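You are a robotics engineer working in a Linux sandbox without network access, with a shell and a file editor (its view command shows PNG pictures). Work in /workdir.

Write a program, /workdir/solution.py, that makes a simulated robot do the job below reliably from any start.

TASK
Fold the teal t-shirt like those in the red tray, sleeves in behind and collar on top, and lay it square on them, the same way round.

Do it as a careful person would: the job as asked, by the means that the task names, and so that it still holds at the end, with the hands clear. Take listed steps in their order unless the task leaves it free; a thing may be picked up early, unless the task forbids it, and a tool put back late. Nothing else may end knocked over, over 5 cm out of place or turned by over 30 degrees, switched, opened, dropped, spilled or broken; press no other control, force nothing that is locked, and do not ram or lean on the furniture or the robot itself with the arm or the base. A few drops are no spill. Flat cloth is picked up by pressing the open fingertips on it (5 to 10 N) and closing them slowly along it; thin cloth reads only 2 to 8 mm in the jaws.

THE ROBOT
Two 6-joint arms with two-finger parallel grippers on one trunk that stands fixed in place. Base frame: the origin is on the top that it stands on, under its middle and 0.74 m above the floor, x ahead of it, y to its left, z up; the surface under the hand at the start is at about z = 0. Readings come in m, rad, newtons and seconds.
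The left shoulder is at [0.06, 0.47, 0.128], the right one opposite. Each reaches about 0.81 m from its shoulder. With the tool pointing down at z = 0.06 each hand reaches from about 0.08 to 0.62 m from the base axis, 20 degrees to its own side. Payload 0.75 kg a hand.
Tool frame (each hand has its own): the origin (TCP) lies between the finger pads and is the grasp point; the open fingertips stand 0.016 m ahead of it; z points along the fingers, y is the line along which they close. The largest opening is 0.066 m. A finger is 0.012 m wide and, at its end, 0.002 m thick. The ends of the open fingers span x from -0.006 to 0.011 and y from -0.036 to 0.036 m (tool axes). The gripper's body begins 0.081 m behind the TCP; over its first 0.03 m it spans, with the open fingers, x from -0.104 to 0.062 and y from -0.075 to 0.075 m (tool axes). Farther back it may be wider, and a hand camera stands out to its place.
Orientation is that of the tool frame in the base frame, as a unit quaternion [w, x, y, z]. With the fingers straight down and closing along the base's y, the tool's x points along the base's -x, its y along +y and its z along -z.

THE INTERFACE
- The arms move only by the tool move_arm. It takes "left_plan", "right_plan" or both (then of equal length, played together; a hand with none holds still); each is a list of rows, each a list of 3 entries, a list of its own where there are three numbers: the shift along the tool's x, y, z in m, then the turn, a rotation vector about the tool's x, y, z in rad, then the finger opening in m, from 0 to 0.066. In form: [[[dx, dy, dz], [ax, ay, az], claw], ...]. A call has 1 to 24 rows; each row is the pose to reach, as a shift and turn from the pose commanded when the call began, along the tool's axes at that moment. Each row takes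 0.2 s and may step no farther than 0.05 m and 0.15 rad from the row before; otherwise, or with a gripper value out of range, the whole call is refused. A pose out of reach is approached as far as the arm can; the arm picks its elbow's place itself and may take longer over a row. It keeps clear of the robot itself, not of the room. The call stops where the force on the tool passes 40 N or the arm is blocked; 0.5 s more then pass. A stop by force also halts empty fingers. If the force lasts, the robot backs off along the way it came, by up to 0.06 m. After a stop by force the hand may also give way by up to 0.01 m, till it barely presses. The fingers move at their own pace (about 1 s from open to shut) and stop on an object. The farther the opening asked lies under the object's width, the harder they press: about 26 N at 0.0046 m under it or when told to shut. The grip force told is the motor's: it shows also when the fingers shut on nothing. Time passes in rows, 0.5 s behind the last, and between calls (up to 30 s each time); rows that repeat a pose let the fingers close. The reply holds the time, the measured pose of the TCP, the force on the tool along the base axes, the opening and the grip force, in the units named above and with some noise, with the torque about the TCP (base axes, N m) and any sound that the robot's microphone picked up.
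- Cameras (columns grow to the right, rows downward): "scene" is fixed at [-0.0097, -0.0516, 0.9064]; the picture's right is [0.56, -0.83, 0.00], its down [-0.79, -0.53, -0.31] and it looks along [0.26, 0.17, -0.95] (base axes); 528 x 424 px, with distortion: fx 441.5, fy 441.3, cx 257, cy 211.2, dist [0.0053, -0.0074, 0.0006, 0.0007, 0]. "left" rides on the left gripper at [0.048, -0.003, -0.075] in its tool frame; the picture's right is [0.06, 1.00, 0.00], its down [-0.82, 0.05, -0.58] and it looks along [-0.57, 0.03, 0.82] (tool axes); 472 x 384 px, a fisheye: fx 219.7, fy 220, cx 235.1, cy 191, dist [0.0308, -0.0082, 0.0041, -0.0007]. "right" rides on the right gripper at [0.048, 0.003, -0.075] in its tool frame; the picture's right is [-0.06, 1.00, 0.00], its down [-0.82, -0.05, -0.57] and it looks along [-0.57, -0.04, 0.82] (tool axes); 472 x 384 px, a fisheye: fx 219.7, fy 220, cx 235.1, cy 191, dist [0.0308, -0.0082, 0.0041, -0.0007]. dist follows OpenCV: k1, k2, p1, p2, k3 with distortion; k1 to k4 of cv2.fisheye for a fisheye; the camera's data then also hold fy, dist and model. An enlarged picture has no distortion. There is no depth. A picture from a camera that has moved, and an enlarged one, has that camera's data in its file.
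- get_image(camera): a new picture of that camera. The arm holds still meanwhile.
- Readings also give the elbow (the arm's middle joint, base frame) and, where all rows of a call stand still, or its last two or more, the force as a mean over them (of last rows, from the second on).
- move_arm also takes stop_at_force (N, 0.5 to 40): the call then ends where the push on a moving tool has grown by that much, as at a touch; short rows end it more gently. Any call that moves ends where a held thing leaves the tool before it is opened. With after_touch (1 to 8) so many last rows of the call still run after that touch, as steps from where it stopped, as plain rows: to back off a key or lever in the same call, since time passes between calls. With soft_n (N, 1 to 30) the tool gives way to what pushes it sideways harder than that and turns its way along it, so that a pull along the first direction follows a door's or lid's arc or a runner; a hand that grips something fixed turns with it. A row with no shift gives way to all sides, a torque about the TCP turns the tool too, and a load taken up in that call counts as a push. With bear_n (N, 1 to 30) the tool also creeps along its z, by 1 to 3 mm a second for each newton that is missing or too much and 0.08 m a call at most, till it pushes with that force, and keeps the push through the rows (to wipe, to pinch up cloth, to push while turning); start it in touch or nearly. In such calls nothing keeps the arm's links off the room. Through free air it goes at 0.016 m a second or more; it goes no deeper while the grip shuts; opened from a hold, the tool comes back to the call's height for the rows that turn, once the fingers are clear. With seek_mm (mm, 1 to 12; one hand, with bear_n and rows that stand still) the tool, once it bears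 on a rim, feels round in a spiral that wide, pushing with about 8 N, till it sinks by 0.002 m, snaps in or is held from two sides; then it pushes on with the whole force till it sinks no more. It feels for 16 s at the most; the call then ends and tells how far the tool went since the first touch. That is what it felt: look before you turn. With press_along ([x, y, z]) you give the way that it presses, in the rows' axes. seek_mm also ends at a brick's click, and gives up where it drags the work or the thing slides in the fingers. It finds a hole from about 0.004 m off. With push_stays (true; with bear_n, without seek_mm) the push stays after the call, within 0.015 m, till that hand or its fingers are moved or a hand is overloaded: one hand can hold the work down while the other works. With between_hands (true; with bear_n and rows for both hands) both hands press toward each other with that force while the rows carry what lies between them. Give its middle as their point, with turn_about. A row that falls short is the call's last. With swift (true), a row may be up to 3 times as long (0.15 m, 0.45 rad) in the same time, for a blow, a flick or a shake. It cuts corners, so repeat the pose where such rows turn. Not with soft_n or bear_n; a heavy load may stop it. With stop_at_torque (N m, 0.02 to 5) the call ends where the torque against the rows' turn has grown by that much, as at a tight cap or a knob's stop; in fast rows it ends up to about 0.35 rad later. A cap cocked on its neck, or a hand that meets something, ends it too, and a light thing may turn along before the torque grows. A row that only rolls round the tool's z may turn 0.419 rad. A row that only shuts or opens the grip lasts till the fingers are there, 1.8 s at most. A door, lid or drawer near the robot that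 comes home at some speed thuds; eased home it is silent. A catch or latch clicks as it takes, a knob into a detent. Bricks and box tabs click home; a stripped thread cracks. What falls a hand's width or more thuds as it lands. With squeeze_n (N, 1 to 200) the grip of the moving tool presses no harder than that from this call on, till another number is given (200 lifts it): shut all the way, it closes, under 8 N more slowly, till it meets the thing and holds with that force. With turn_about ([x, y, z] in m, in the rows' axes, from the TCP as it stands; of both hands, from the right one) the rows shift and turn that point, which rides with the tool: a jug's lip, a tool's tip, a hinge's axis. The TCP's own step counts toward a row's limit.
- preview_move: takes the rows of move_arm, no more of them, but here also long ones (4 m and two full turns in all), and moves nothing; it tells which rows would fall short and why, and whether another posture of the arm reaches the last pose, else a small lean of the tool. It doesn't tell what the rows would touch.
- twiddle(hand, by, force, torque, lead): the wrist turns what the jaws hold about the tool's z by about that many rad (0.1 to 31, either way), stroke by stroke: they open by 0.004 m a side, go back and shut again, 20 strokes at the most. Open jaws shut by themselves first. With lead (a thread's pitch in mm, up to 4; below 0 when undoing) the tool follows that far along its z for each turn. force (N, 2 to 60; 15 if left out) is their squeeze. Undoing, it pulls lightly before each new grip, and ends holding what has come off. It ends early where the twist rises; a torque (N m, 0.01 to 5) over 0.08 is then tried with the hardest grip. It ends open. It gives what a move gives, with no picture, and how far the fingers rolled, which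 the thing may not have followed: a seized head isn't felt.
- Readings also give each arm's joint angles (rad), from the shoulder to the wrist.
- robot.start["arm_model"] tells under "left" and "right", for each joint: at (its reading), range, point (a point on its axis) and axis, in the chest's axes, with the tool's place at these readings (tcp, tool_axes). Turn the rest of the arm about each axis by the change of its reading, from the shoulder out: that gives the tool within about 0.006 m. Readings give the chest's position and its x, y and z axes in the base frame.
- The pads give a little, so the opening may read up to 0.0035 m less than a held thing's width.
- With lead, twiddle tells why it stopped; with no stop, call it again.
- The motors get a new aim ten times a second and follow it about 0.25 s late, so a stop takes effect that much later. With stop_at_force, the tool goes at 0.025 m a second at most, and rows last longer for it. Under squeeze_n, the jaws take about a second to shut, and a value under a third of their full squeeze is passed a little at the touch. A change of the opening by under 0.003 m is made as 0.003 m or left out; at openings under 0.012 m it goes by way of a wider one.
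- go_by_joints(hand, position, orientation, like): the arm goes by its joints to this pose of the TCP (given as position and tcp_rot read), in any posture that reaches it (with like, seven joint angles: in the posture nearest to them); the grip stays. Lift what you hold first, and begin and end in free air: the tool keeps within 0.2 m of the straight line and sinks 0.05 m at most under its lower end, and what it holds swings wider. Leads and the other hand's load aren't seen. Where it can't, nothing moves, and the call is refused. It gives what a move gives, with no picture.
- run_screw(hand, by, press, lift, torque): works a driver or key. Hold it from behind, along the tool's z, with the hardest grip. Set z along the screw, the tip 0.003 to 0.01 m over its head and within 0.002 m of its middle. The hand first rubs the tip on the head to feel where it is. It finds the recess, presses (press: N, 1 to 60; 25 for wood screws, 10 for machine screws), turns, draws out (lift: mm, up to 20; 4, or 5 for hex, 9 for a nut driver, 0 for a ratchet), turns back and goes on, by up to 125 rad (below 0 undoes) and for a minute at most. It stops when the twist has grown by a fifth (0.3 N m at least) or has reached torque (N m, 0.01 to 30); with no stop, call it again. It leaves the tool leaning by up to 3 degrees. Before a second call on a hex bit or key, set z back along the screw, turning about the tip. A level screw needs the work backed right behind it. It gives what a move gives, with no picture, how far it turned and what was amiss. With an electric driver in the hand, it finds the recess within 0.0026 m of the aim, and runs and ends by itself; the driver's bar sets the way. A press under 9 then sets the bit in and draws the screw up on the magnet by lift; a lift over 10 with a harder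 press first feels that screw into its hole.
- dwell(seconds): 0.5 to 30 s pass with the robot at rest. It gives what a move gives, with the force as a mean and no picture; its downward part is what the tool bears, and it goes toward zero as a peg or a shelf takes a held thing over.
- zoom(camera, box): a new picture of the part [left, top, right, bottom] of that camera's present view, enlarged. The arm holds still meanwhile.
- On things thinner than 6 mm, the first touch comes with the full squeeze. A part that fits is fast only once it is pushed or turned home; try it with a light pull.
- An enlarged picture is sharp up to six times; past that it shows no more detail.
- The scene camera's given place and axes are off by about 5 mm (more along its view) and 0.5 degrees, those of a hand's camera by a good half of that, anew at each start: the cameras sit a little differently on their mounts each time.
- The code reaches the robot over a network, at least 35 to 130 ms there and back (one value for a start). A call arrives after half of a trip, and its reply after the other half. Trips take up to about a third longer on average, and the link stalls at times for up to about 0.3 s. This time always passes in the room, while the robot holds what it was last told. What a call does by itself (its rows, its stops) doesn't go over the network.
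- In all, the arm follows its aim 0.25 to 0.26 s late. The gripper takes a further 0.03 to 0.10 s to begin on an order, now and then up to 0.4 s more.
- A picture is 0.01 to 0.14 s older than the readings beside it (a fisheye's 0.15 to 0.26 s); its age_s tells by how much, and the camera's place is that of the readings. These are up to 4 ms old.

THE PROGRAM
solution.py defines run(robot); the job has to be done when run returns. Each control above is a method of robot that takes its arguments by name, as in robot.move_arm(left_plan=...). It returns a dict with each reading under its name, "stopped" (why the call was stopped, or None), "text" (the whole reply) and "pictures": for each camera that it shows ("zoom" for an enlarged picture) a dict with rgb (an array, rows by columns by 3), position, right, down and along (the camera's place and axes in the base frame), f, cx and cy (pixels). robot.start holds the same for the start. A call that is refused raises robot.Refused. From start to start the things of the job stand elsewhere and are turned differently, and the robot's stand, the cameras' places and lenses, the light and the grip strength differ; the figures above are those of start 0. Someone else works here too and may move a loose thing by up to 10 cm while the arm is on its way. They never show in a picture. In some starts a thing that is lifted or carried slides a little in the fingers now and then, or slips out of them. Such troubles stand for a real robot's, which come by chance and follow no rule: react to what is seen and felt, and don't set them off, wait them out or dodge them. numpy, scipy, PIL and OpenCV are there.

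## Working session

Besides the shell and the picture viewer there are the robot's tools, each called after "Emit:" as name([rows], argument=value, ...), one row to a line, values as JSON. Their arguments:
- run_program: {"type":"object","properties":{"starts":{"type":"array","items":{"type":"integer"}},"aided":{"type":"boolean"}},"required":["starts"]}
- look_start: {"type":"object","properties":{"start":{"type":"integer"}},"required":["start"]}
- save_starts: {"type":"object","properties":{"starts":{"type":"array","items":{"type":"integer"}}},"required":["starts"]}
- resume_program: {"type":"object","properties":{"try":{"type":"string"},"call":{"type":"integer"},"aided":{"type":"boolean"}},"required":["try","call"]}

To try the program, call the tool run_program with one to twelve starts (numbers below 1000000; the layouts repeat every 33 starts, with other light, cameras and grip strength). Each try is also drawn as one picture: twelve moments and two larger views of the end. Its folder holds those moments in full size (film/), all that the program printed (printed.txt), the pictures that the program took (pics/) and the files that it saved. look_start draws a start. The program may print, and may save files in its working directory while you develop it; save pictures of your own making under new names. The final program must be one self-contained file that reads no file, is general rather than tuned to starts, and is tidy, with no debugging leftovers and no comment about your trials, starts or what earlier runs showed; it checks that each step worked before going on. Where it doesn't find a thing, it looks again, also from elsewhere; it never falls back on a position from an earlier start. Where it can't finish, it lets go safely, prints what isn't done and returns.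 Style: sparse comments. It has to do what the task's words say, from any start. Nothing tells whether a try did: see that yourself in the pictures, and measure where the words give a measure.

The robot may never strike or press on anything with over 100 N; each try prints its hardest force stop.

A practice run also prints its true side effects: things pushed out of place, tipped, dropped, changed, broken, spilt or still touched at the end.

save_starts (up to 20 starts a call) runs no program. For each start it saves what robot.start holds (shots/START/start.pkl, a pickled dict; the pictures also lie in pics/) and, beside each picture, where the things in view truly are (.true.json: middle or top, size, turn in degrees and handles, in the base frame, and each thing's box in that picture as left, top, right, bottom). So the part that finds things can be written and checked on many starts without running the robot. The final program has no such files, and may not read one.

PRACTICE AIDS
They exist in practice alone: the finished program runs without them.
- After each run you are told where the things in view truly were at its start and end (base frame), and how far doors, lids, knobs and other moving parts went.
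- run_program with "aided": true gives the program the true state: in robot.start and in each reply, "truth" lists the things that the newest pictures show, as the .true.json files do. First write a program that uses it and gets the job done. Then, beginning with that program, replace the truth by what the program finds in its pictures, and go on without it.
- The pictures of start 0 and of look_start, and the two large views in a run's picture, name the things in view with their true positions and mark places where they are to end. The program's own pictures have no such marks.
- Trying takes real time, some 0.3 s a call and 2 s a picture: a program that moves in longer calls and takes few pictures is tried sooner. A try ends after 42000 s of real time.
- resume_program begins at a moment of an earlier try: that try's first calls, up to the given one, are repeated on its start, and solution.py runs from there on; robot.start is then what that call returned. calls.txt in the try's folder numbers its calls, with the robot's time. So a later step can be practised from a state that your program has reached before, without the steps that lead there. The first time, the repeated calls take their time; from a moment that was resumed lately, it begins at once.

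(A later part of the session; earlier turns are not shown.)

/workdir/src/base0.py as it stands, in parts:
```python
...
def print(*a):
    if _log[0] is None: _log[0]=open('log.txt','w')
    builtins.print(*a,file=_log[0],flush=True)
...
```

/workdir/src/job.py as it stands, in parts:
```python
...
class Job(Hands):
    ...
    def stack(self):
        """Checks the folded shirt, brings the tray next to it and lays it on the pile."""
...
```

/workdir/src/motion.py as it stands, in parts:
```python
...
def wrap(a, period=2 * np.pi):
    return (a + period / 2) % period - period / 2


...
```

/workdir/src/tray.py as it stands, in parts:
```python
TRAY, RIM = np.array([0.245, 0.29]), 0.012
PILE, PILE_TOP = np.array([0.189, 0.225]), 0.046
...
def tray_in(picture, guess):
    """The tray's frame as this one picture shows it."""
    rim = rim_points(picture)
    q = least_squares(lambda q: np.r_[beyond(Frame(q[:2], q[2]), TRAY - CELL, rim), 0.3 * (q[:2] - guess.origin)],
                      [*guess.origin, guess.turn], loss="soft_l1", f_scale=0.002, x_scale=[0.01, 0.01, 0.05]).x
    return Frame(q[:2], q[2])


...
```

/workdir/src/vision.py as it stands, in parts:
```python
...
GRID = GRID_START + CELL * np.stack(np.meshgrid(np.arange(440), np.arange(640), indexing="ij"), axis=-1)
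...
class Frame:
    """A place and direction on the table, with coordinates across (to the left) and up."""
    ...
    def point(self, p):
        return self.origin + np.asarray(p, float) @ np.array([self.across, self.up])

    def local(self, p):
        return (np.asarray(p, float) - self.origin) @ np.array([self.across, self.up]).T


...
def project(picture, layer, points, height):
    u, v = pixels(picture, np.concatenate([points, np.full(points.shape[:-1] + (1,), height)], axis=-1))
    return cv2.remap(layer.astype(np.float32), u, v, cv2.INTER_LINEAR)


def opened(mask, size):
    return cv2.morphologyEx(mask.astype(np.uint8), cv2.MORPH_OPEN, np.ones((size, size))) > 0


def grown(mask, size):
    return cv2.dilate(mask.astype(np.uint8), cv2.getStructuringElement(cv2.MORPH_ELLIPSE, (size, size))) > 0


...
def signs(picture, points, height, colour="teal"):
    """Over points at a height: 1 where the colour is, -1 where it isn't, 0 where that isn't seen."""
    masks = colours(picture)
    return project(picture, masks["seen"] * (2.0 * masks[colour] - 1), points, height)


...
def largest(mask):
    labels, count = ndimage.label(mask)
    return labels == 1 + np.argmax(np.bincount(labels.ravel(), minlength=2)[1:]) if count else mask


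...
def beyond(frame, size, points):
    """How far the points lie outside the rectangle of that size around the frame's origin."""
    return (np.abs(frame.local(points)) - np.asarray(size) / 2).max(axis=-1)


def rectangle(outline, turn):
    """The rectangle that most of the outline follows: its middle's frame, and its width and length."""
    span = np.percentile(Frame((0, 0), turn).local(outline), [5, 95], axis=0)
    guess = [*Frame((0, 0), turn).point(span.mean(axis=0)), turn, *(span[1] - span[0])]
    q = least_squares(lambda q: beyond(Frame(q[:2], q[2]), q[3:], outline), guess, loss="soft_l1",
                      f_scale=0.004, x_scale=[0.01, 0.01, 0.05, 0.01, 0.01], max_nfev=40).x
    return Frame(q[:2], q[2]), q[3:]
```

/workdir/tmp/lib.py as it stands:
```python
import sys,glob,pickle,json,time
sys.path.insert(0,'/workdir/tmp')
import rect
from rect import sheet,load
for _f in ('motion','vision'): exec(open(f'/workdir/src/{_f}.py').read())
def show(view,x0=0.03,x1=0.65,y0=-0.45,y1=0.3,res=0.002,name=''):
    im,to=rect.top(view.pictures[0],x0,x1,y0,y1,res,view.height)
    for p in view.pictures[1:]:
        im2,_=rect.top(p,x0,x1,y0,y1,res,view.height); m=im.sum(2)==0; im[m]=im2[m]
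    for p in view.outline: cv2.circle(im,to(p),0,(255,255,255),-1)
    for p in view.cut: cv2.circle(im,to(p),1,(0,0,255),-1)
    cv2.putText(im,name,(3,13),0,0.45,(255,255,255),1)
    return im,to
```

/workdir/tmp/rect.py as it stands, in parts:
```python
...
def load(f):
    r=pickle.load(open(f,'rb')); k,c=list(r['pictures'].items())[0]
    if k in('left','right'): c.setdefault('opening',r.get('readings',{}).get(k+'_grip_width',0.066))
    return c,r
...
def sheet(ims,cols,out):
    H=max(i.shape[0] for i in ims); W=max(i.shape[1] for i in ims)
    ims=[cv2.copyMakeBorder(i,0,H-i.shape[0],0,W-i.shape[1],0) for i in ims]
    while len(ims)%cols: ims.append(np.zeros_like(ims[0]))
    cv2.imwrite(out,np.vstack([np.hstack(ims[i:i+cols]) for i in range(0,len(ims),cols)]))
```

```bash
cd /workdir && cat tmp/pile.py; python3 tmp/pile.py '021_*' | cut -c1-260; cat tmp/judge.py
```

```text
exec(open('/workdir/tmp/lib.py').read())
for d in sorted(glob.glob('/workdir/runs/'+sys.argv[1])):
    print(d[-12:]); last=None
    for f in sorted(glob.glob(d+'/r*.pkl')):
        r=pickle.load(open(f,'rb')); T=r.get('truth') or []
        g=lambda n:([t for t in T if n in t['name']]+[None])[0]
        tr,ye,wh=g('tray'),g('yellow'),g('white')
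        if not(tr and ye and wh): continue
        fr=Frame(tr['centre'][:2],np.radians(tr['yaw']+90))
        s=np.r_[1000*fr.local(ye['centre'][:2]),wrap(ye['yaw']-tr['yaw'],360),1000*fr.local(wh['centre'][:2]),wrap(wh['yaw']-tr['yaw'],360)]
        if last is None or np.abs(s-last).max()>2.5: print('  ',f.split('/')[-1],r.get('readings',{}).get('time_s'),tr['centre'][:2],tr['yaw'],np.round(s).astype(int)); last=s
021_start330
   r001_scene.pkl 4.6 [0.16, -0.234] -98.0 [-4  3  1 -6  2 -1]
   r004_scene.pkl 20.3 [0.341, -0.268] -111.0 [ 2 -6  2  6 -7 -1]
   r007_scene.pkl 34.8 [0.323, -0.252] -165.0 [ 2 -7  3  8 -3 -1]
   r010_scene.pkl 49.9 [0.363, -0.239] 137.0 [  2  -7   2   5 -10  -1]
   r013_scene.pkl 67.1 [0.373, -0.255] 91.0 [ 2 -7  2  5 -5 -1]
   r064_scene.pkl 341.1 [0.365, -0.196] 89.0 [  1 -16   0   1 -14  -3]
   r069_scene.pkl 355.5 [0.361, -0.259] 155.0 [  1 -16  -1   7 -18  -4]
   r072_scene.pkl 371.2 [0.366, -0.247] -143.0 [  1 -17  -1   2 -17  -4]
   r075_scene.pkl 386.9 [0.354, -0.259] -95.0 [  1 -16  -1  -2 -14  -4]
021_start332
   r001_scene.pkl 4.2 [0.316, 0.333] 80.0 [-2  3  1 -5  2 -2]
   r058_scene.pkl 323.2 [0.363, 0.166] 93.0 [-2  4  2  3  5 -1]
   r066_scene.pkl 355.6 [0.363, 0.166] 93.0 [-3 -2  1  2 -2 -2]
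   r071_scene.pkl 372.0 [0.337, 0.31] 71.0 [-4 -2  0  1 -6 -2]
021_start337
   r001_scene.pkl 3.2 [0.186, -0.215] -78.0 [-3  3  1  6  3 -1]
   r004_scene.pkl 21.1 [0.353, -0.262] -61.0 [-3  2  1 -3 -1 -1]
   r007_scene.pkl 41.0 [0.344, -0.283] -5.0 [-4  3  1 -4  1 -1]
   r010_scene.pkl 56.7 [0.367, -0.292] 49.0 [-2  3  2  2 -3 -1]
   r013_scene.pkl 72.8 [0.374, -0.267] 90.0 [-3  3  2  1  1 -1]
   r056_scene.pkl 317.7 [0.365, -0.207] 87.0 [-2  1  1 -2  0 -2]
   r072_scene.pkl 379.4 [0.369, -0.288] -31.0 [-1 -1  1  5 -7 -2]
   r075_scene.pkl 396.0 [0.35, -0.308] -69.0 [-1 -3  1  2 -3 -1]
   r078_scene.pkl 413.7 [0.225, -0.226] -74.0 [-1 -2  1  7 -1 -2]
   r082_scene.pkl 433.0 [0.253, -0.244] -87.0 [  -8 -114    5    5  -20   -1]
   r087_scene.pkl 457.3 [0.197, -0.207] -76.0 [  -8 -111    5    8  -19   -1]
021_start338
   r001_scene.pkl 4.3 [0.413, 0.307] 92.0 [-3  3  1  2  3 -1]
   r031_scene.pkl 168.1 [0.372, 0.181] 86.0 [-4  3  2 -3  1 -1]
   r039_scene.pkl 200.3 [0.372, 0.181] 86.0 [-2 -6  3 -1 -7  0]
   r081_scene.pkl 426.0 [0.406, 0.298] 89.0 [-2 -7  3  2 -8  0]
021_start342
   r001_scene.pkl 4.2 [0.411, 0.231] 94.0 [-3  3  1  3  3 -2]
   r004_scene.pkl 20.1 [0.373, 0.338] 85.0 [-3  3  1 -4  1 -2]
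   r032_scene.pkl 174.8 [0.36, 0.173] 91.0 [-3  4  1  1  3 -1]
   r042_scene.pkl 229.8 [0.369, 0.331] 86.0 [-3  4  1 -3  2 -2]
   r074_scene.pkl 401.8 [0.36, 0.192] 90.0 [-3  5  2  1  3 -1]
021_start345
   r001_scene.pkl 4.6 [0.182, -0.217] -79.0 [-4  2  1  6  3 -1]
   r004_scene.pkl 23.1 [0.353, -0.257] -64.0 [  0   3   0   8 -23  -5]
   r007_scene.pkl 42.6 [0.357, -0.28] -4.0 [  0   4   0   3 -22  -5]
   r010_scene.pkl 58.2 [0.36, -0.291] 52.0 [  0   3  -1  10 -27  -5]
   r013_scene.pkl 74.7 [0.339, -0.358] 90.0 [  0   3   0   6 -23  -5]
   r053_scene.pkl 302.9 [0.354, -0.21] 86.0 [ -1   3   0   3 -22  -5]
   r067_scene.pkl 356.7 [0.362, -0.259] 26.0 [ -1   3   0   7 -23  -4]
   r070_scene.pkl 373.6 [0.365, -0.283] -28.0 [  0   2   0  12 -27  -4]
   r073_scene.pkl 390.4 [0.347, -0.301] -67.0 [  0   2  -1   9 -21  -4]
# final state in the true pile frame, from the zoomed scene picture calibrated on the tray rim
exec(open('/workdir/tmp/lib.py').read()); log=lambda *a:None
exec(open('/workdir/src/tray.py').read())
ims=[]
for run in sys.argv[1].split(','):
  for d in sorted(glob.glob(f'/workdir/runs/{run}'),key=lambda d:(d.split('_')[0],int(d.split('start')[-1]))):
    fs=sorted(glob.glob(d+'/r*_Zend.pkl'))
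    for f in (fs if len(sys.argv)>2 else fs[-1:]):
        c,r=load(f); c=dict(c); c.pop('masks',None)
        T=load(sorted(g for g in glob.glob(d+'/r*_end.pkl') if g<f)[-1])[1].get('truth') or r.get('truth')
        tr=[t for t in T if 'tray' in t['name']][0]; te=[t for t in T if 'teal' in t['name']][0]; ye=([t for t in T if 'yellow' in t['name']]+[None])[0]
        fr=Frame(tr['centre'][:2],np.radians(tr['yaw']+90)); rim=rim_points(c)
        q=least_squares(lambda q:beyond(Frame(q[:2],q[2]),TRAY-CELL,rim),[*fr.origin,fr.turn],loss='soft_l1',f_scale=.002,x_scale=[.01,.01,.05]).x; seen=Frame(q[:2],q[2])
        st=np.arange(-.17,.17,.001); P=np.stack(np.meshgrid(st,st),-1)
        im=np.dstack([project(c,c['rgb'][...,k],seen.point(P),.06) for k in (2,1,0)]).astype(np.uint8).copy()
        m=ndimage.binary_fill_holes(largest(opened(signs(c,seen.point(P),.06)>.05,3))); o=P[m&grown(~m,3)]
        if ye: pile=Frame(fr.local(ye['centre'][:2])[::-1]*[1,1],0); off=fr.local(ye['centre'][:2]); ty=np.radians(ye['yaw']-tr['yaw'])
        else: off=np.array([-.003,.003]); ty=0.02
        R=np.array([[np.cos(ty),-np.sin(ty)],[np.sin(ty),np.cos(ty)]]); L=(o-off)@R.T
        lo,hi=L.min(0),L.max(0); (cx,cy),(w,l),a=cv2.minAreaRect(o.astype(np.float32))
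        core,size=rectangle(o[:,::-1],0); out=beyond(core,size,o[:,::-1]).max()
        to=lambda p:tuple(np.round((np.asarray(p)+.17)/.001).astype(int).tolist())
        cv2.polylines(im,[np.array([to(off+np.array(s)*[.0945,.1145]@R) for s in([1,1],[1,-1],[-1,-1],[-1,1])])],True,(255,255,255),1)
        cv2.polylines(im,[np.array([to(core.point(np.array(s)*size/2)[::-1]) for s in([1,1],[1,-1],[-1,-1],[-1,1])])],True,(255,0,0),1)
        im=cv2.resize(im,None,fx=1.25,fy=1.25); cv2.putText(im,d.split('/')[-1],(3,13),0,.45,(255,255,255),1); ims.append(im)
        print(d.split('/')[-1],'edges(mm out) L,R,fold,collar',np.round(1000*np.array([-lo[0]-.0945,hi[0]-.0945,-lo[1]-.1145,hi[1]-.1145])).astype(int),'minrect',np.round(1000*np.sort([w,l])).astype(int),'core',np.round(1000*size).astype(int),'turn',round(np.degrees(core.turn-ty)),'out',round(1000*out),'fill',round(m.sum()*1e-6/(w*l),2),'top',te['top_z'],'centre',np.round(1000*(fr.local(te['centre'][:2])-off)).astype(int),'neck',np.round(1000*(fr.local(te['neck'][:2])-off)).astype(int),'yellow',np.round(1000*off).astype(int))
sheet(ims,3 if len(ims)<7 else 4,'/workdir/tmp/v.png')
```

```bash
cd /workdir && for s in 330 345 332 338 342 337; do echo == $s; cat runs/021_start$s/printed.txt | cut -c1-400 | head -20; grep -E 'steer|INSPECT|LOOK folded' runs/021_start$s/log.txt | cut -c1-200; done; cat tmp/lib.py
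```

```text
== 330
LOOK folded 0.0417 1 bundle [0.248 0.092] -0.8 [0.194 0.213] 0.016 -0.019 0.0056 {'top_z': 0.037, 'lies_open': 0.29}
  steer -0.08 [-0.002 -0.002] 0.1 share 0.51
  steer -0.098 [0.    0.003] 4.6 share 0.52
LOOK pile 0.0402 1 INSPECT [0.003 0.004] -3.0 [0.189 0.211] off 0.016 out 0.011 {'top_z': 0.08, 'lies_open': 0.28}
== 345
LOOK folded 0.0415 1 bundle [0.255 0.083] -5.3 [0.187 0.219] 0.012 -0.015 0.0046 {'top_z': 0.04, 'lies_open': 0.29}
  steer -0.08 [-0.004 -0.005] -3.3 share 0.39
  steer -0.098 [0.001 0.005] 3.6 share 0.49
LOOK pile 0.0408 2 INSPECT [0.007 0.012] 0.9 [0.179 0.227] off 0.014 out 0.009 {'top_z': 0.08, 'lies_open': 0.29}
== 332
Setback: injected strip
LOOK folded 0.0407 1 bundle [ 0.265 -0.101] -1.3 [0.192 0.211] 0.012 -0.013 0.0045 {'top_z': 0.04, 'lies_open': 0.28}
  steer -0.08 [-0.002 -0.   ] 0.2 share 0.46
  steer -0.098 [0.    0.002] 2.0 share 0.49
LOOK pile 0.0405 1 INSPECT [-0.     0.007] 0.1 [0.193 0.209] off 0.016 out 0.01 {'top_z': 0.084, 'lies_open': 0.28}
== 338
Setback: injected pile
Setback: the shirt could not be laid flat
Not done: the shirt is not folded and stacked
LOOK folded 0.0435 1 bundle [ 0.255 -0.086] 1.7 [0.197 0.221] 0.01 -0.02 0.0054 {'top_z': 0.047, 'lies_open': 0.3}
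  steer -0.08 [-0.002 -0.005] 1.3 share 0.48
  steer -0.098 [-0.003  0.001] -1.7 share 0.46
LOOK pile 0.0418 1 INSPECT [-0.003  0.003] -0.8 [0.191 0.219] off 0.007 out 0.009 {'top_z': 0.081, 'lies_open': 0.29}
== 342
Setback: injected slip3
LOOK folded 0.0424 1 bundle [ 0.252 -0.094] 0.3 [0.203 0.212] 0.01 -0.032 0.0065 {'top_z': 0.048, 'lies_open': 0.3}
LOOK folded 0.0412 1 bundle [ 0.257 -0.077] 5.2 [0.194 0.214] 0.015 -0.025 0.0065 {'top_z': 0.045, 'lies_open': 0.29}
  steer -0.08 [ 0.015 -0.009] 4.7 share 0.58
  steer -0.098 [ 0.006 -0.002] 1.4 share 0.61
LOOK pile 0.0419 1 INSPECT [-0.001 -0.   ] 1.0 [0.192 0.218] off 0.006 out 0.008 {'top_z': 0.082, 'lies_open': 0.3}
== 337
LOOK folded 0.0416 1 bundle [0.253 0.083] 1.2 [0.191 0.217] 0.014 -0.018 0.0054 {'top_z': 0.041, 'lies_open': 0.29}
  steer -0.08 [-0.002 -0.002] 2.4 share 0.43
  steer -0.098 [ 0.004 -0.004] -2.6 share 0.48
LOOK pile 0.039 1 INSPECT [0.004 0.007] 4.3 [0.185 0.213] off 0.021 out 0.009 {'top_z': 0.085, 'lies_open': 0.28}
import sys,glob,pickle,json,time
sys.path.insert(0,'/workdir/tmp')
import rect
from rect import sheet,load
for _f in ('motion','vision'): exec(open(f'/workdir/src/{_f}.py').read())
def show(view,x0=0.03,x1=0.65,y0=-0.45,y1=0.3,res=0.002,name=''):
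    im,to=rect.top(view.pictures[0],x0,x1,y0,y1,res,view.height)
    for p in view.pictures[1:]:
        im2,_=rect.top(p,x0,x1,y0,y1,res,view.height); m=im.sum(2)==0; im[m]=im2[m]
    for p in view.outline: cv2.circle(im,to(p),0,(255,255,255),-1)
    for p in view.cut: cv2.circle(im,to(p),1,(0,0,255),-1)
    cv2.putText(im,name,(3,13),0,0.45,(255,255,255),1)
    return im,to
```

```bash
cd /workdir && rm -f tmp/v.png && python3 tmp/judge.py '021_start330,021_start332,021_start337,021_start338,021_start342,021_start345' all | cut -c1-250; for s in 330 332 338 342; do echo == $s; grep -v TEXT runs/021_start$s/log.txt | grep -B9 -A7 'steer -0.08 ' | grep -E 'mv|steer|got' | cut -c1-200; done
```

```text
021_start330 edges(mm out) L,R,fold,collar [  2  16 -25  25] minrect [198 230] core [192 214] turn -3 out 12 fill 0.9 top 0.08 centre [ 4 12] neck [  4 124] yellow [  1 -16]
021_start330 edges(mm out) L,R,fold,collar [ -5  19 -28  10] minrect [203 211] core [191 200] turn -2 out 8 fill 0.9 top 0.08 centre [ 5 13] neck [  3 124] yellow [  1 -16]
021_start332 edges(mm out) L,R,fold,collar [  8  15 -18  10] minrect [212 221] core [196 211] turn -1 out 8 fill 0.87 top 0.084 centre [5 1] neck [ 12 108] yellow [-3 -2]
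021_start332 edges(mm out) L,R,fold,collar [ -5  18 -18  12] minrect [202 223] core [190 211] turn 0 out 10 fill 0.89 top 0.084 centre [6 1] neck [ 13 111] yellow [-4 -2]
021_start337 edges(mm out) L,R,fold,collar [-6 13 -7 16] minrect [196 232] core [188 218] turn 3 out 11 fill 0.89 top 0.085 centre [10 -1] neck [ 14 114] yellow [-2  1]
021_start337 edges(mm out) L,R,fold,collar [ -6  17 -48  -3] minrect [179 199] core [195 122] turn 2 out 42 fill 0.74 top 0.081 centre [ 10 -20] neck [22 95] yellow [  -8 -111]
021_start338 edges(mm out) L,R,fold,collar [ 10  10 -10  13] minrect [205 233] core [194 221] turn -4 out 10 fill 0.88 top 0.081 centre [-1 -2] neck [  0 118] yellow [-2 -6]
== 330
  mv230 t=321.5 w=4298 n=4  | l [0.346, 0.156, 0.025] e[6, -3, 14] r2 F[-3, 5, 22] g40.6/2 | r [0.342, 0.019, 0.029] e[5, 4, 17] r2 F[0, -3, 20] g40.6/1
  mv231 t=324.2 w=4381 n=1  | l [0.341, 0.152, 0.024] e[2, -8, 13] r2 F[-2, 1, 21] g8.6/12 | r [0.335, 0.024, 0.028] e[-2, 9, 17] r2 F[-3, -2, 20] g6.4/16
  got [-0.002 -0.006] [-0.005  0.006]
  mv232 t=327.9 w=4490 n=15  | l [0.192, -0.154, 0.143] e[-2, 3, -13] r2 F[-2, 10, -2] g5.8/14 | r [0.193, -0.288, 0.154] e[1, 0, -3] r1 F[2, 2, 0] g5.1/15
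  mv233 t=330.3 w=4563 n=9  | l [0.403, -0.125, 0.092] e[-3, 3, -12] r2 F[-3, 4, 1] g5.8/14 | r [0.401, -0.264, 0.101] e[-6, -2, -5] r2 F[-3, -2, 0] g5.1/16
  steer -0.08 [-0.002 -0.002] 0.1 share 0.51
  mv235 t=331.4 w=4607 n=2  | l [0.436, -0.127, 0.078] e[-4, 2, -13] r2 F[-4, 7, 0] g5.8/13 | r [0.437, -0.266, 0.087] e[-5, -1, -6] r1 F[-5, -2, 0] g5.1/15
  steer -0.098 [0.    0.003] 4.6 share 0.52
  mv237 t=332.5 w=4651 n=2  | l [0.454, -0.134, 0.073] e[-6, -1, -9] r1 F[-4, 4, 2] g5.8/13 | r [0.45, -0.27, 0.081] e[-6, 0, -6] r1 F[-4, -1, 1] g5.4/16
  mv238 t=334.0 w=4717 n=1  | l [0.457, -0.134, 0.074] e[-4, 0, -8] r1 F[2, -2, 2] g29.4/0 | r [0.45, -0.271, 0.08] e[-5, -1, -6] r1 F[-3, 0, 0] g30.1/0
  mv239 t=335.2 w=4759 n=3  | l [0.458, -0.13, 0.123] e[-1, 0, -33] r3 F[8, -9, -1] g29.8/0 | r [0.453, -0.272, 0.144] e[-2, 0, -17] r2 F[0, 1, -2] g30.4/0
  mv240 t=339.6 w=4772 n=19  | l [0.251, 0.478, 0.198] e[1, -2, -2] r0 F[3, 0, 1] g29.8/0 | r [0.252, -0.518, 0.198] e[2, 2, -3] r1 F[3, -1, 2] g30.4/0
== 332
  mv228 t=334.0 w=5259 n=4  | l [0.359, -0.036, 0.031] e[7, -3, 19] r2 F[0, 3, 20] g39.8/1 | r [0.353, -0.162, 0.027] e[7, 2, 16] r2 F[-3, -6, 26] g40.9/2
  mv229 t=334.8 w=5283 n=1  | l [0.358, -0.036, 0.031] e[7, -3, 9] r2 F[3, -1, 13] g39.2/0 | r [0.352, -0.162, 0.028] e[6, 2, 8] r2 F[0, -3, 18] g40.4/0
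  mv230 t=337.8 w=5381 n=1  | l [0.348, -0.039, 0.031] e[-4, -6, 9] r1 F[0, -2, 14] g5.0/15 | r [0.348, -0.161, 0.026] e[2, 4, 7] r1 F[1, 1, 13] g3.4/28
  got [-0.005 -0.003] [-0.001  0.001]
  mv231 t=341.3 w=5475 n=14  | l [0.189, 0.246, 0.153] e[2, -2, -4] r1 F[2, -3, 0] g4.3/13 | r [0.193, 0.122, 0.146] e[0, -2, -10] r1 F[-2, -7, -2] g3.4/15
  mv232 t=344.1 w=5556 n=9  | l [0.395, 0.232, 0.099] e[-6, 3, -7] r2 F[-4, 2, -1] g4.3/13 | r [0.405, 0.1, 0.092] e[-2, -2, -13] r2 F[-4, -6, -1] g3.4/16
  steer -0.08 [-0.002 -0.   ] 0.2 share 0.46
  mv234 t=345.3 w=5607 n=2  | l [0.431, 0.231, 0.085] e[-6, 2, -8] r1 F[-4, 2, 0] g4.3/12 | r [0.44, 0.1, 0.085] e[-1, -1, -7] r1 F[0, 0, 2] g3.4/15
  steer -0.098 [0.    0.002] 2.0 share 0.49
  mv236 t=346.8 w=5667 n=2  | l [0.451, 0.228, 0.08] e[-6, 0, -6] r1 F[-5, 2, 1] g4.2/12 | r [0.451, 0.1, 0.074] e[-5, 1, -10] r2 F[-6, -7, 2] g3.4/15
  mv237 t=348.4 w=5771 n=1  | l [0.452, 0.229, 0.08] e[-4, 1, -6] r1 F[-1, 1, 2] g30.2/0 | r [0.458, 0.097, 0.075] e[1, -2, -9] r1 F[1, 1, 1] g30.3/0
  mv238 t=349.7 w=5819 n=3  | l [0.453, 0.23, 0.141] e[-3, 0, -20] r2 F[1, -1, -3] g30.2/0 | r [0.454, 0.096, 0.126] e[-2, -1, -32] r3 F[3, 4, -2] g30.4/0
  mv239 t=353.9 w=5837 n=18  | l [0.251, 0.478, 0.197] e[1, -2, -3] r0 F[4, 1, 1] g30.2/0 | r [0.252, -0.518, 0.197] e[2, 2, -3] r0 F[4, -1, 2] g30.4/0
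== 338
  mv124 t=179.0 w=2689 n=4  | l [0.359, -0.016, 0.026] e[2, -5, 15] r2 F[0, 1, 20] g40.8/1 | r [0.366, -0.142, 0.027] e[5, 3, 16] r2 F[-3, -6, 26] g41.1/2
  mv125 t=179.8 w=2715 n=1  | r [0.365, -0.142, 0.028] e[4, 2, 8] r2 F[-1, -2, 17] g40.5/0
  mv126 t=182.6 w=2810 n=1  | l [0.354, -0.02, 0.026] e[-3, -8, 15] r2 F[0, -2, 15] g5.1/14 | r [0.36, -0.138, 0.028] e[-1, 7, 8] r1 F[-2, 0, 16] g7.5/9
  got [-0.005 -0.006] [-0.004  0.004]
  mv127 t=186.4 w=2919 n=15  | l [0.207, 0.291, 0.154] e[2, 0, -3] r1 F[2, -2, 0] g4.8/14 | r [0.195, 0.165, 0.143] e[-1, -4, -12] r2 F[-2, -9, -2] g5.7/16
  mv128 t=189.1 w=2991 n=10  | l [0.413, 0.249, 0.1] e[-6, 3, -7] r1 F[-3, 1, 1] g4.8/14 | r [0.405, 0.12, 0.093] e[-3, -2, -11] r2 F[-3, -5, 0] g5.4/16
  steer -0.08 [-0.002 -0.005] 1.3 share 0.48
  mv130 t=190.5 w=3048 n=2  | l [0.45, 0.242, 0.087] e[-4, 3, -7] r1 F[-5, 1, 0] g4.8/13 | r [0.436, 0.116, 0.083] e[-5, 1, -8] r1 F[-1, 0, 3] g5.4/16
  steer -0.098 [-0.003  0.001] -1.7 share 0.46
  mv132 t=191.7 w=3100 n=2  | l [0.466, 0.238, 0.079] e[-5, 1, -7] r1 F[-5, 2, 1] g4.8/14 | r [0.45, 0.117, 0.08] e[-10, 5, -4] r1 F[-1, 0, 4] g5.4/16
  mv133 t=193.1 w=3164 n=1  | l [0.467, 0.239, 0.079] e[-4, 2, -7] r1 F[-4, 2, 0] g29.7/0 | r [0.461, 0.111, 0.08] e[1, -2, -4] r1 F[-2, -4, 4] g30.3/0
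  mv134 t=194.3 w=3206 n=3  | l [0.468, 0.24, 0.141] e[-3, 1, -20] r2 F[1, 0, -2] g30.0/0 | r [0.458, 0.108, 0.124] e[-1, -1, -33] r3 F[5, 6, -2] g30.3/0
  mv135 t=198.6 w=3223 n=18  | l [0.253, 0.479, 0.198] e[3, -1, -2] r1 F[3, 1, 1] g30.0/0 | r [0.25, -0.52, 0.199] e[0, 0, -1] r0 F[3, -1, 1] g30.3/0
== 342
  mv293 t=411.9 w=5740 n=4  | l [0.354, -0.004, 0.026] e[3, -4, 15] r2 F[-1, 3, 17] g39.1/0 | r [0.362, -0.157, 0.02] e[1, 4, 9] r1 F[-2, -3, 19] g40.7/2
  mv294 t=414.9 w=5851 n=1  | l [0.348, -0.008, 0.025] e[-2, -8, 14] r2 F[-1, 0, 17] g9.9/12 | r [0.36, -0.154, 0.021] e[-1, 7, 10] r1 F[-3, 0, 18] g11.0/10
  got [-0.005 -0.006] [-0.004  0.005]
  mv295 t=418.4 w=5952 n=14  | l [0.189, 0.288, 0.154] e[1, -1, -3] r1 F[2, -3, 1] g4.9/15 | r [0.189, 0.139, 0.145] e[0, -2, -11] r1 F[-2, -8, -1] g6.5/17
  mv296 t=420.7 w=6010 n=9  | l [0.399, 0.26, 0.1] e[-4, 0, -6] r1 F[-3, 2, -1] g4.9/15 | r [0.401, 0.108, 0.098] e[-1, -1, -7] r1 F[0, 1, 1] g6.5/17
  steer -0.08 [ 0.015 -0.009] 4.7 share 0.58
  mv298 t=422.1 w=6047 n=3  | l [0.438, 0.27, 0.087] e[-4, 0, -7] r1 F[-4, 1, 0] g4.9/15 | r [0.429, 0.117, 0.085] e[-3, -1, -7] r1 F[1, 0, 2] g6.5/17
  steer -0.098 [ 0.006 -0.002] 1.4 share 0.61
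  mv300 t=423.2 w=6084 n=2  | l [0.456, 0.272, 0.08] e[-5, -1, -6] r1 F[-6, 1, 1] g4.9/16 | r [0.443, 0.12, 0.072] e[-5, -1, -11] r1 F[-4, -5, 2] g6.5/17
  mv301 t=424.3 w=6114 n=1  | l [0.458, 0.274, 0.081] e[-4, 0, -6] r1 F[-4, -1, 0] g30.0/0 | r [0.446, 0.119, 0.073] e[-2, -2, -11] r1 F[-2, -3, 1] g30.4/0
  mv302 t=425.7 w=6144 n=3  | l [0.459, 0.274, 0.143] e[-2, -1, -18] r2 F[1, 0, -3] g30.0/0 | r [0.446, 0.116, 0.122] e[-1, -2, -36] r3 F[4, 4, -2] g30.4/0
  mv303 t=429.9 w=6154 n=18  | l [0.252, 0.478, 0.198] e[2, -2, -2] r1 F[4, 1, 1] g30.0/0 | r [0.253, -0.517, 0.197] e[3, 3, -3] r0 F[4, 0, 1] g30.4/0Traceback (most recent call last):
  File "/workdir/tmp/judge.py", line 20, in <module>
    lo,hi=L.min(0),L.max(0); (cx,cy),(w,l),a=cv2.minAreaRect(o.astype(np.float32))
          ~~~~~^^^
    return umr_minimum(a, axis, None, out, keepdims, initial, where)
ValueError: zero-size array to reduction operation minimum which has no identity
```

View /workdir/tmp/v.png

```text
The path /workdir/tmp/v.png does not exist. Please provide a valid path.
```

```bash
cd /workdir && cat > tmp/t_pile.py <<'EOF'
exec(open('/workdir/tmp/lib.py').read()); log=lambda *a:None
exec(open('/workdir/src/tray.py').read())
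def pile_in(picture, tray, H):
    yellow = signs(picture, GRID, H, "yellow")
    shape = ndimage.binary_fill_holes(largest(opened((yellow > 0.05) & (beyond(tray, TRAY, GRID) < 0.01), 3)))
    outline = GRID[shape & grown(~shape & (yellow < -0.05), 3)]
    q = least_squares(lambda q: np.r_[beyond(Frame(tray.point(q[:2]), tray.turn + q[2]), PILE, outline), q * [1, 1, 0.3]],
                      np.zeros(3), loss="soft_l1", f_scale=0.004, x_scale=[0.01, 0.01, 0.05]).x
    return q, outline
R={}
for f in sorted(glob.glob('/workdir/runs/0[12][901]_*/r*_Vbundle.pkl')):
    c,r=load(f); c=dict(c); c.pop('masks',None); T=r.get('truth') or []
    g=lambda n:([t for t in T if n in t['name']]+[None])[0]
    tr,ye=g('tray'),g('yellow')
    if not(tr and ye): continue
    fr=Frame(tr['centre'][:2],np.radians(tr['yaw']+90)); tray=tray_in(c,fr)
    t=np.r_[1000*fr.local(ye['centre'][:2]),wrap(ye['yaw']-tr['yaw'],360)]
    s=f[14:]+' true '+str(t.round().astype(int))
    for H in (.03,.036,.046):
        q,o=pile_in(c,tray,H); e=np.r_[1000*q[:2],np.degrees(q[2])]-t; R.setdefault(H,[]).append(e)
        s+=f' | {e.round(0).astype(int)} {(1000*rectangle(o,tray.turn)[1]).round().astype(int)} {len(o)}'
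    print(s, tr['centre'][1])
for H in R: print(H,np.mean(R[H],0).round(1),np.std(R[H],0).round(1))
EOF
python3 tmp/t_pile.py
```

```text
011_start23/r034_Vbundle.pkl true [-3  3  1] | [ -9 -13   3] [ 65 193] 110 | [ -9 -11   3] [ 62 190] 109 | [-9 -9  3] [ 61 188] 110 0.392
011_start9/r037_Vbundle.pkl true [-3  3  1] | [-9 -9  2] [ 58 140] 86 | [-9 -8  2] [ 59 137] 84 | [-8 -5  1] [ 58 136] 86 0.31
019_start265/r050_Vbundle.pkl true [-3  2  1] | [-10  -3   3] [ 73 209] 155 | [-10   1   2] [ 71 207] 149 | [-11   0   2] [ 70 205] 150 0.22
019_start267/r047_Vbundle.pkl true [-2 -1  1] | [-6 -4  3] [172 208] 327 | [-1  0 -2] [170 207] 323 | [ 1  4 -1] [168 204] 321 0.193
019_start269/r052_Vbundle.pkl true [ 0 -4  2] | [-5 -1  3] [171 206] 335 | [-3 -1 -1] [170 204] 329 | [ 5  2 -3] [168 202] 332 0.184
019_start283/r047_Vbundle.pkl true [-3  2  1] | [-3 -5  2] [173 210] 300 | [-2 -5  4] [172 207] 295 | [-2  0  4] [170 205] 308 0.175
019_start292/r042_Vbundle.pkl true [-3  2  1] | [-1 -4  2] [172 207] 328 | [ 1  0 -1] [171 205] 329 | [ 4 -3 -1] [168 203] 325 0.209
020_start304/r183_Vbundle.pkl true [-3  1  1] | [-3 -4  6] [170 208] 287 | [ 2 -3 -2] [170 207] 289 | [ 3  2 -1] [168 205] 287 -0.211
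020_start305/r121_Vbundle.pkl true [-3  3  2] | [-3 -8 -3] [172 205] 317 | [ 0 -3 -2] [171 203] 310 | [ 5 -5 -2] [169 201] 314 0.208
020_start309/r042_Vbundle.pkl true [-3  3  1] | [-9 -9  4] [176 210] 262 | [-8 -8  4] [175 208] 244 | [-8 -6  4] [173 205] 262 0.183
020_start312/r102_Vbundle.pkl true [-3  1  1] | [  5 -16  -2] [176 203] 245 | [  3 -14  -1] [174 195] 219 | [  1 -12  -2] [173 234] 236 -0.24
021_start330/r059_Vbundle.pkl true [ 1 -7  2] | [ 7 -3 -2] [171 206] 331 | [ 5  0 -1] [171 205] 332 | [ 2  4 -2] [169 202] 325 -0.196
021_start332/r061_Vbundle.pkl true [-2  4  2] | [ 2 -4 -2] [173 210] 321 | [-2 -1  5] [171 207] 301 | [-4  0  3] [169 205] 319 0.166
021_start337/r059_Vbundle.pkl true [-2  1  1] | [ 2  2 -1] [166 199] 328 | [ 6  4 -1] [165 199] 327 | [ 7  7 -2] [163 197] 333 -0.207
021_start338/r034_Vbundle.pkl true [-4  3  2] | [ 0 -5 -1] [173 211] 322 | [ 4 -3 -3] [172 208] 326 | [4 0 2] [169 206] 310 0.181
021_start342/r035_Vbundle.pkl true [-3  4  1] | [ 2 -5 -1] [169 204] 312 | [ 4 -4 -2] [168 202] 316 | [ 5  6 -3] [166 200] 320 0.173
021_start342/r077_Vbundle.pkl true [-3  5  2] | [ 2 -6 -2] [169 204] 326 | [ 3 -6 -1] [168 203] 325 | [ 7 -4 -2] [166 200] 322 0.192
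021_start345/r056_Vbundle.pkl true [-1  3  0] | [ 6 -4 -1] [174 207] 317 | [ 3 -3 -1] [173 206] 312 | [ 0  2 -1] [171 203] 322 -0.21
0.03 [-1.7 -5.7  0.6] [5.4 4.  2.5]
0.036 [-0.7 -3.7 -0. ] [5.2 4.4 2.4]
0.046 [ 0.1 -0.9 -0. ] [5.6 5.  2.3]
```

```bash
cd /workdir && cat > tmp/t_pile.py <<'EOF'
exec(open('/workdir/tmp/lib.py').read()); log=lambda *a:None
exec(open('/workdir/src/tray.py').read())
def pile_in(picture, tray, H):
    yellow = signs(picture, GRID, H, "yellow")
    shape = ndimage.binary_fill_holes(largest(opened((yellow > 0.05) & (beyond(tray, TRAY, GRID) < 0.01), 3)))
    outline = GRID[shape & grown(~shape, 3)]
    fr,size=rectangle(outline,tray.turn)
    return np.r_[tray.local(fr.origin),fr.turn-tray.turn], outline,size
R={};ims=[]
for f in sorted(glob.glob('/workdir/runs/0[12][901]_*/r*_Vbundle.pkl')):
    if '011_' in f: continue
    c,r=load(f); c=dict(c); c.pop('masks',None); T=r.get('truth') or []
    g=lambda n:([t for t in T if n in t['name']]+[None])[0]
    tr,ye=g('tray'),g('yellow')
    if not(tr and ye): continue
    fr=Frame(tr['centre'][:2],np.radians(tr['yaw']+90)); tray=tray_in(c,fr)
    t=np.r_[1000*fr.local(ye['centre'][:2]),wrap(ye['yaw']-tr['yaw'],360)]
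    s=f[14:]+' true '+str(t.round().astype(int))
    for H in (.036,.046):
        q,o,size=pile_in(c,tray,H); e=np.r_[1000*q[:2],np.degrees(q[2])]-t
        if size[0]>.15: R.setdefault(H,[]).append(e)
        s+=f' | {e.round(0).astype(int)} {(1000*size).round().astype(int)} {len(o)}'
    print(s, tr['centre'][1], ye.get('size'))
    st=np.arange(-.17,.17,.001); P=np.stack(np.meshgrid(st,st),-1)
    im=np.dstack([project(c,c['rgb'][...,k],tray.point(P),.046) for k in (2,1,0)]).astype(np.uint8).copy()
    for p in tray.local(o): cv2.circle(im,tuple(np.round((p+.17)/.001).astype(int).tolist()),0,(255,0,0),-1)
    cv2.putText(im,f[14:26],(3,13),0,.45,(255,255,255),1); ims.append(im)
for H in R: print(H,np.mean(R[H],0).round(1),np.std(R[H],0).round(1))
sheet(ims,4,'/workdir/tmp/v.png')
EOF
rm -f tmp/v.png; python3 tmp/t_pile.py
```

```text
019_start265/r050_Vbundle.pkl true [-3  2  1] | [41 -8  7] [ 86 208] 274 | [41 -4  7] [ 85 206] 269 0.22 [0.189, 0.229, 0.021]
019_start267/r047_Vbundle.pkl true [-2 -1  1] | [-1 -2  1] [171 207] 352 | [3 3 1] [168 204] 347 0.193 [0.189, 0.229, 0.021]
019_start269/r052_Vbundle.pkl true [ 0 -4  2] | [-1 -5  1] [170 204] 346 | [ 2 -4  1] [168 202] 344 0.184 [0.189, 0.229, 0.021]
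019_start283/r047_Vbundle.pkl true [-3  2  1] | [ 0 -3  2] [172 207] 354 | [1 0 1] [169 205] 350 0.175 [0.189, 0.229, 0.021]
019_start292/r042_Vbundle.pkl true [-3  2  1] | [ 1 -4  1] [171 205] 349 | [ 2 -1  1] [168 203] 343 0.209 [0.189, 0.229, 0.021]
020_start304/r183_Vbundle.pkl true [-3  1  1] | [ 0 -2  1] [169 207] 352 | [0 3 1] [168 205] 349 -0.211 [0.189, 0.229, 0.021]
020_start305/r121_Vbundle.pkl true [-3  3  2] | [-3 -4  1] [171 203] 350 | [2 0 1] [169 201] 346 0.208 [0.189, 0.229, 0.021]
020_start309/r042_Vbundle.pkl true [-3  3  1] | [-1 -4  1] [171 207] 338 | [1 0 1] [169 204] 334 0.183 [0.189, 0.229, 0.021]
020_start312/r102_Vbundle.pkl true [-3  1  1] | [ 1  7 -3] [175 182] 342 | [-3 11 -3] [173 180] 336 -0.24 [0.189, 0.229, 0.021]
021_start330/r059_Vbundle.pkl true [ 1 -7  2] | [ 2 -2  0] [171 205] 352 | [-2  1  0] [169 202] 349 -0.196 [0.189, 0.229, 0.021]
021_start332/r061_Vbundle.pkl true [-2  4  2] | [ 0 -3  0] [171 208] 354 | [0 0 0] [169 205] 350 0.166 [0.189, 0.229, 0.021]
021_start337/r059_Vbundle.pkl true [-2  1  1] | [-1 -3  1] [164 199] 344 | [-1  0  1] [163 197] 343 -0.207 [0.189, 0.229, 0.021]
021_start338/r034_Vbundle.pkl true [-4  3  2] | [ 1 -3  0] [172 208] 356 | [2 0 0] [169 206] 349 0.181 [0.189, 0.229, 0.021]
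021_start342/r035_Vbundle.pkl true [-3  4  1] | [ 0 -3  1] [168 202] 345 | [2 0 1] [166 200] 344 0.173 [0.189, 0.229, 0.021]
021_start342/r077_Vbundle.pkl true [-3  5  2] | [-1 -4  0] [168 202] 348 | [2 0 0] [166 200] 343 0.192 [0.189, 0.229, 0.021]
021_start345/r056_Vbundle.pkl true [-1  3  0] | [ 1 -4 -1] [173 205] 353 | [-4  0 -1] [171 203] 348 -0.21 [0.189, 0.229, 0.021]
0.036 [-0.2 -2.6  0.4] [1.2 2.7 1.1]
0.046 [0.4 0.8 0.4] [1.9 3.1 1.1]
```

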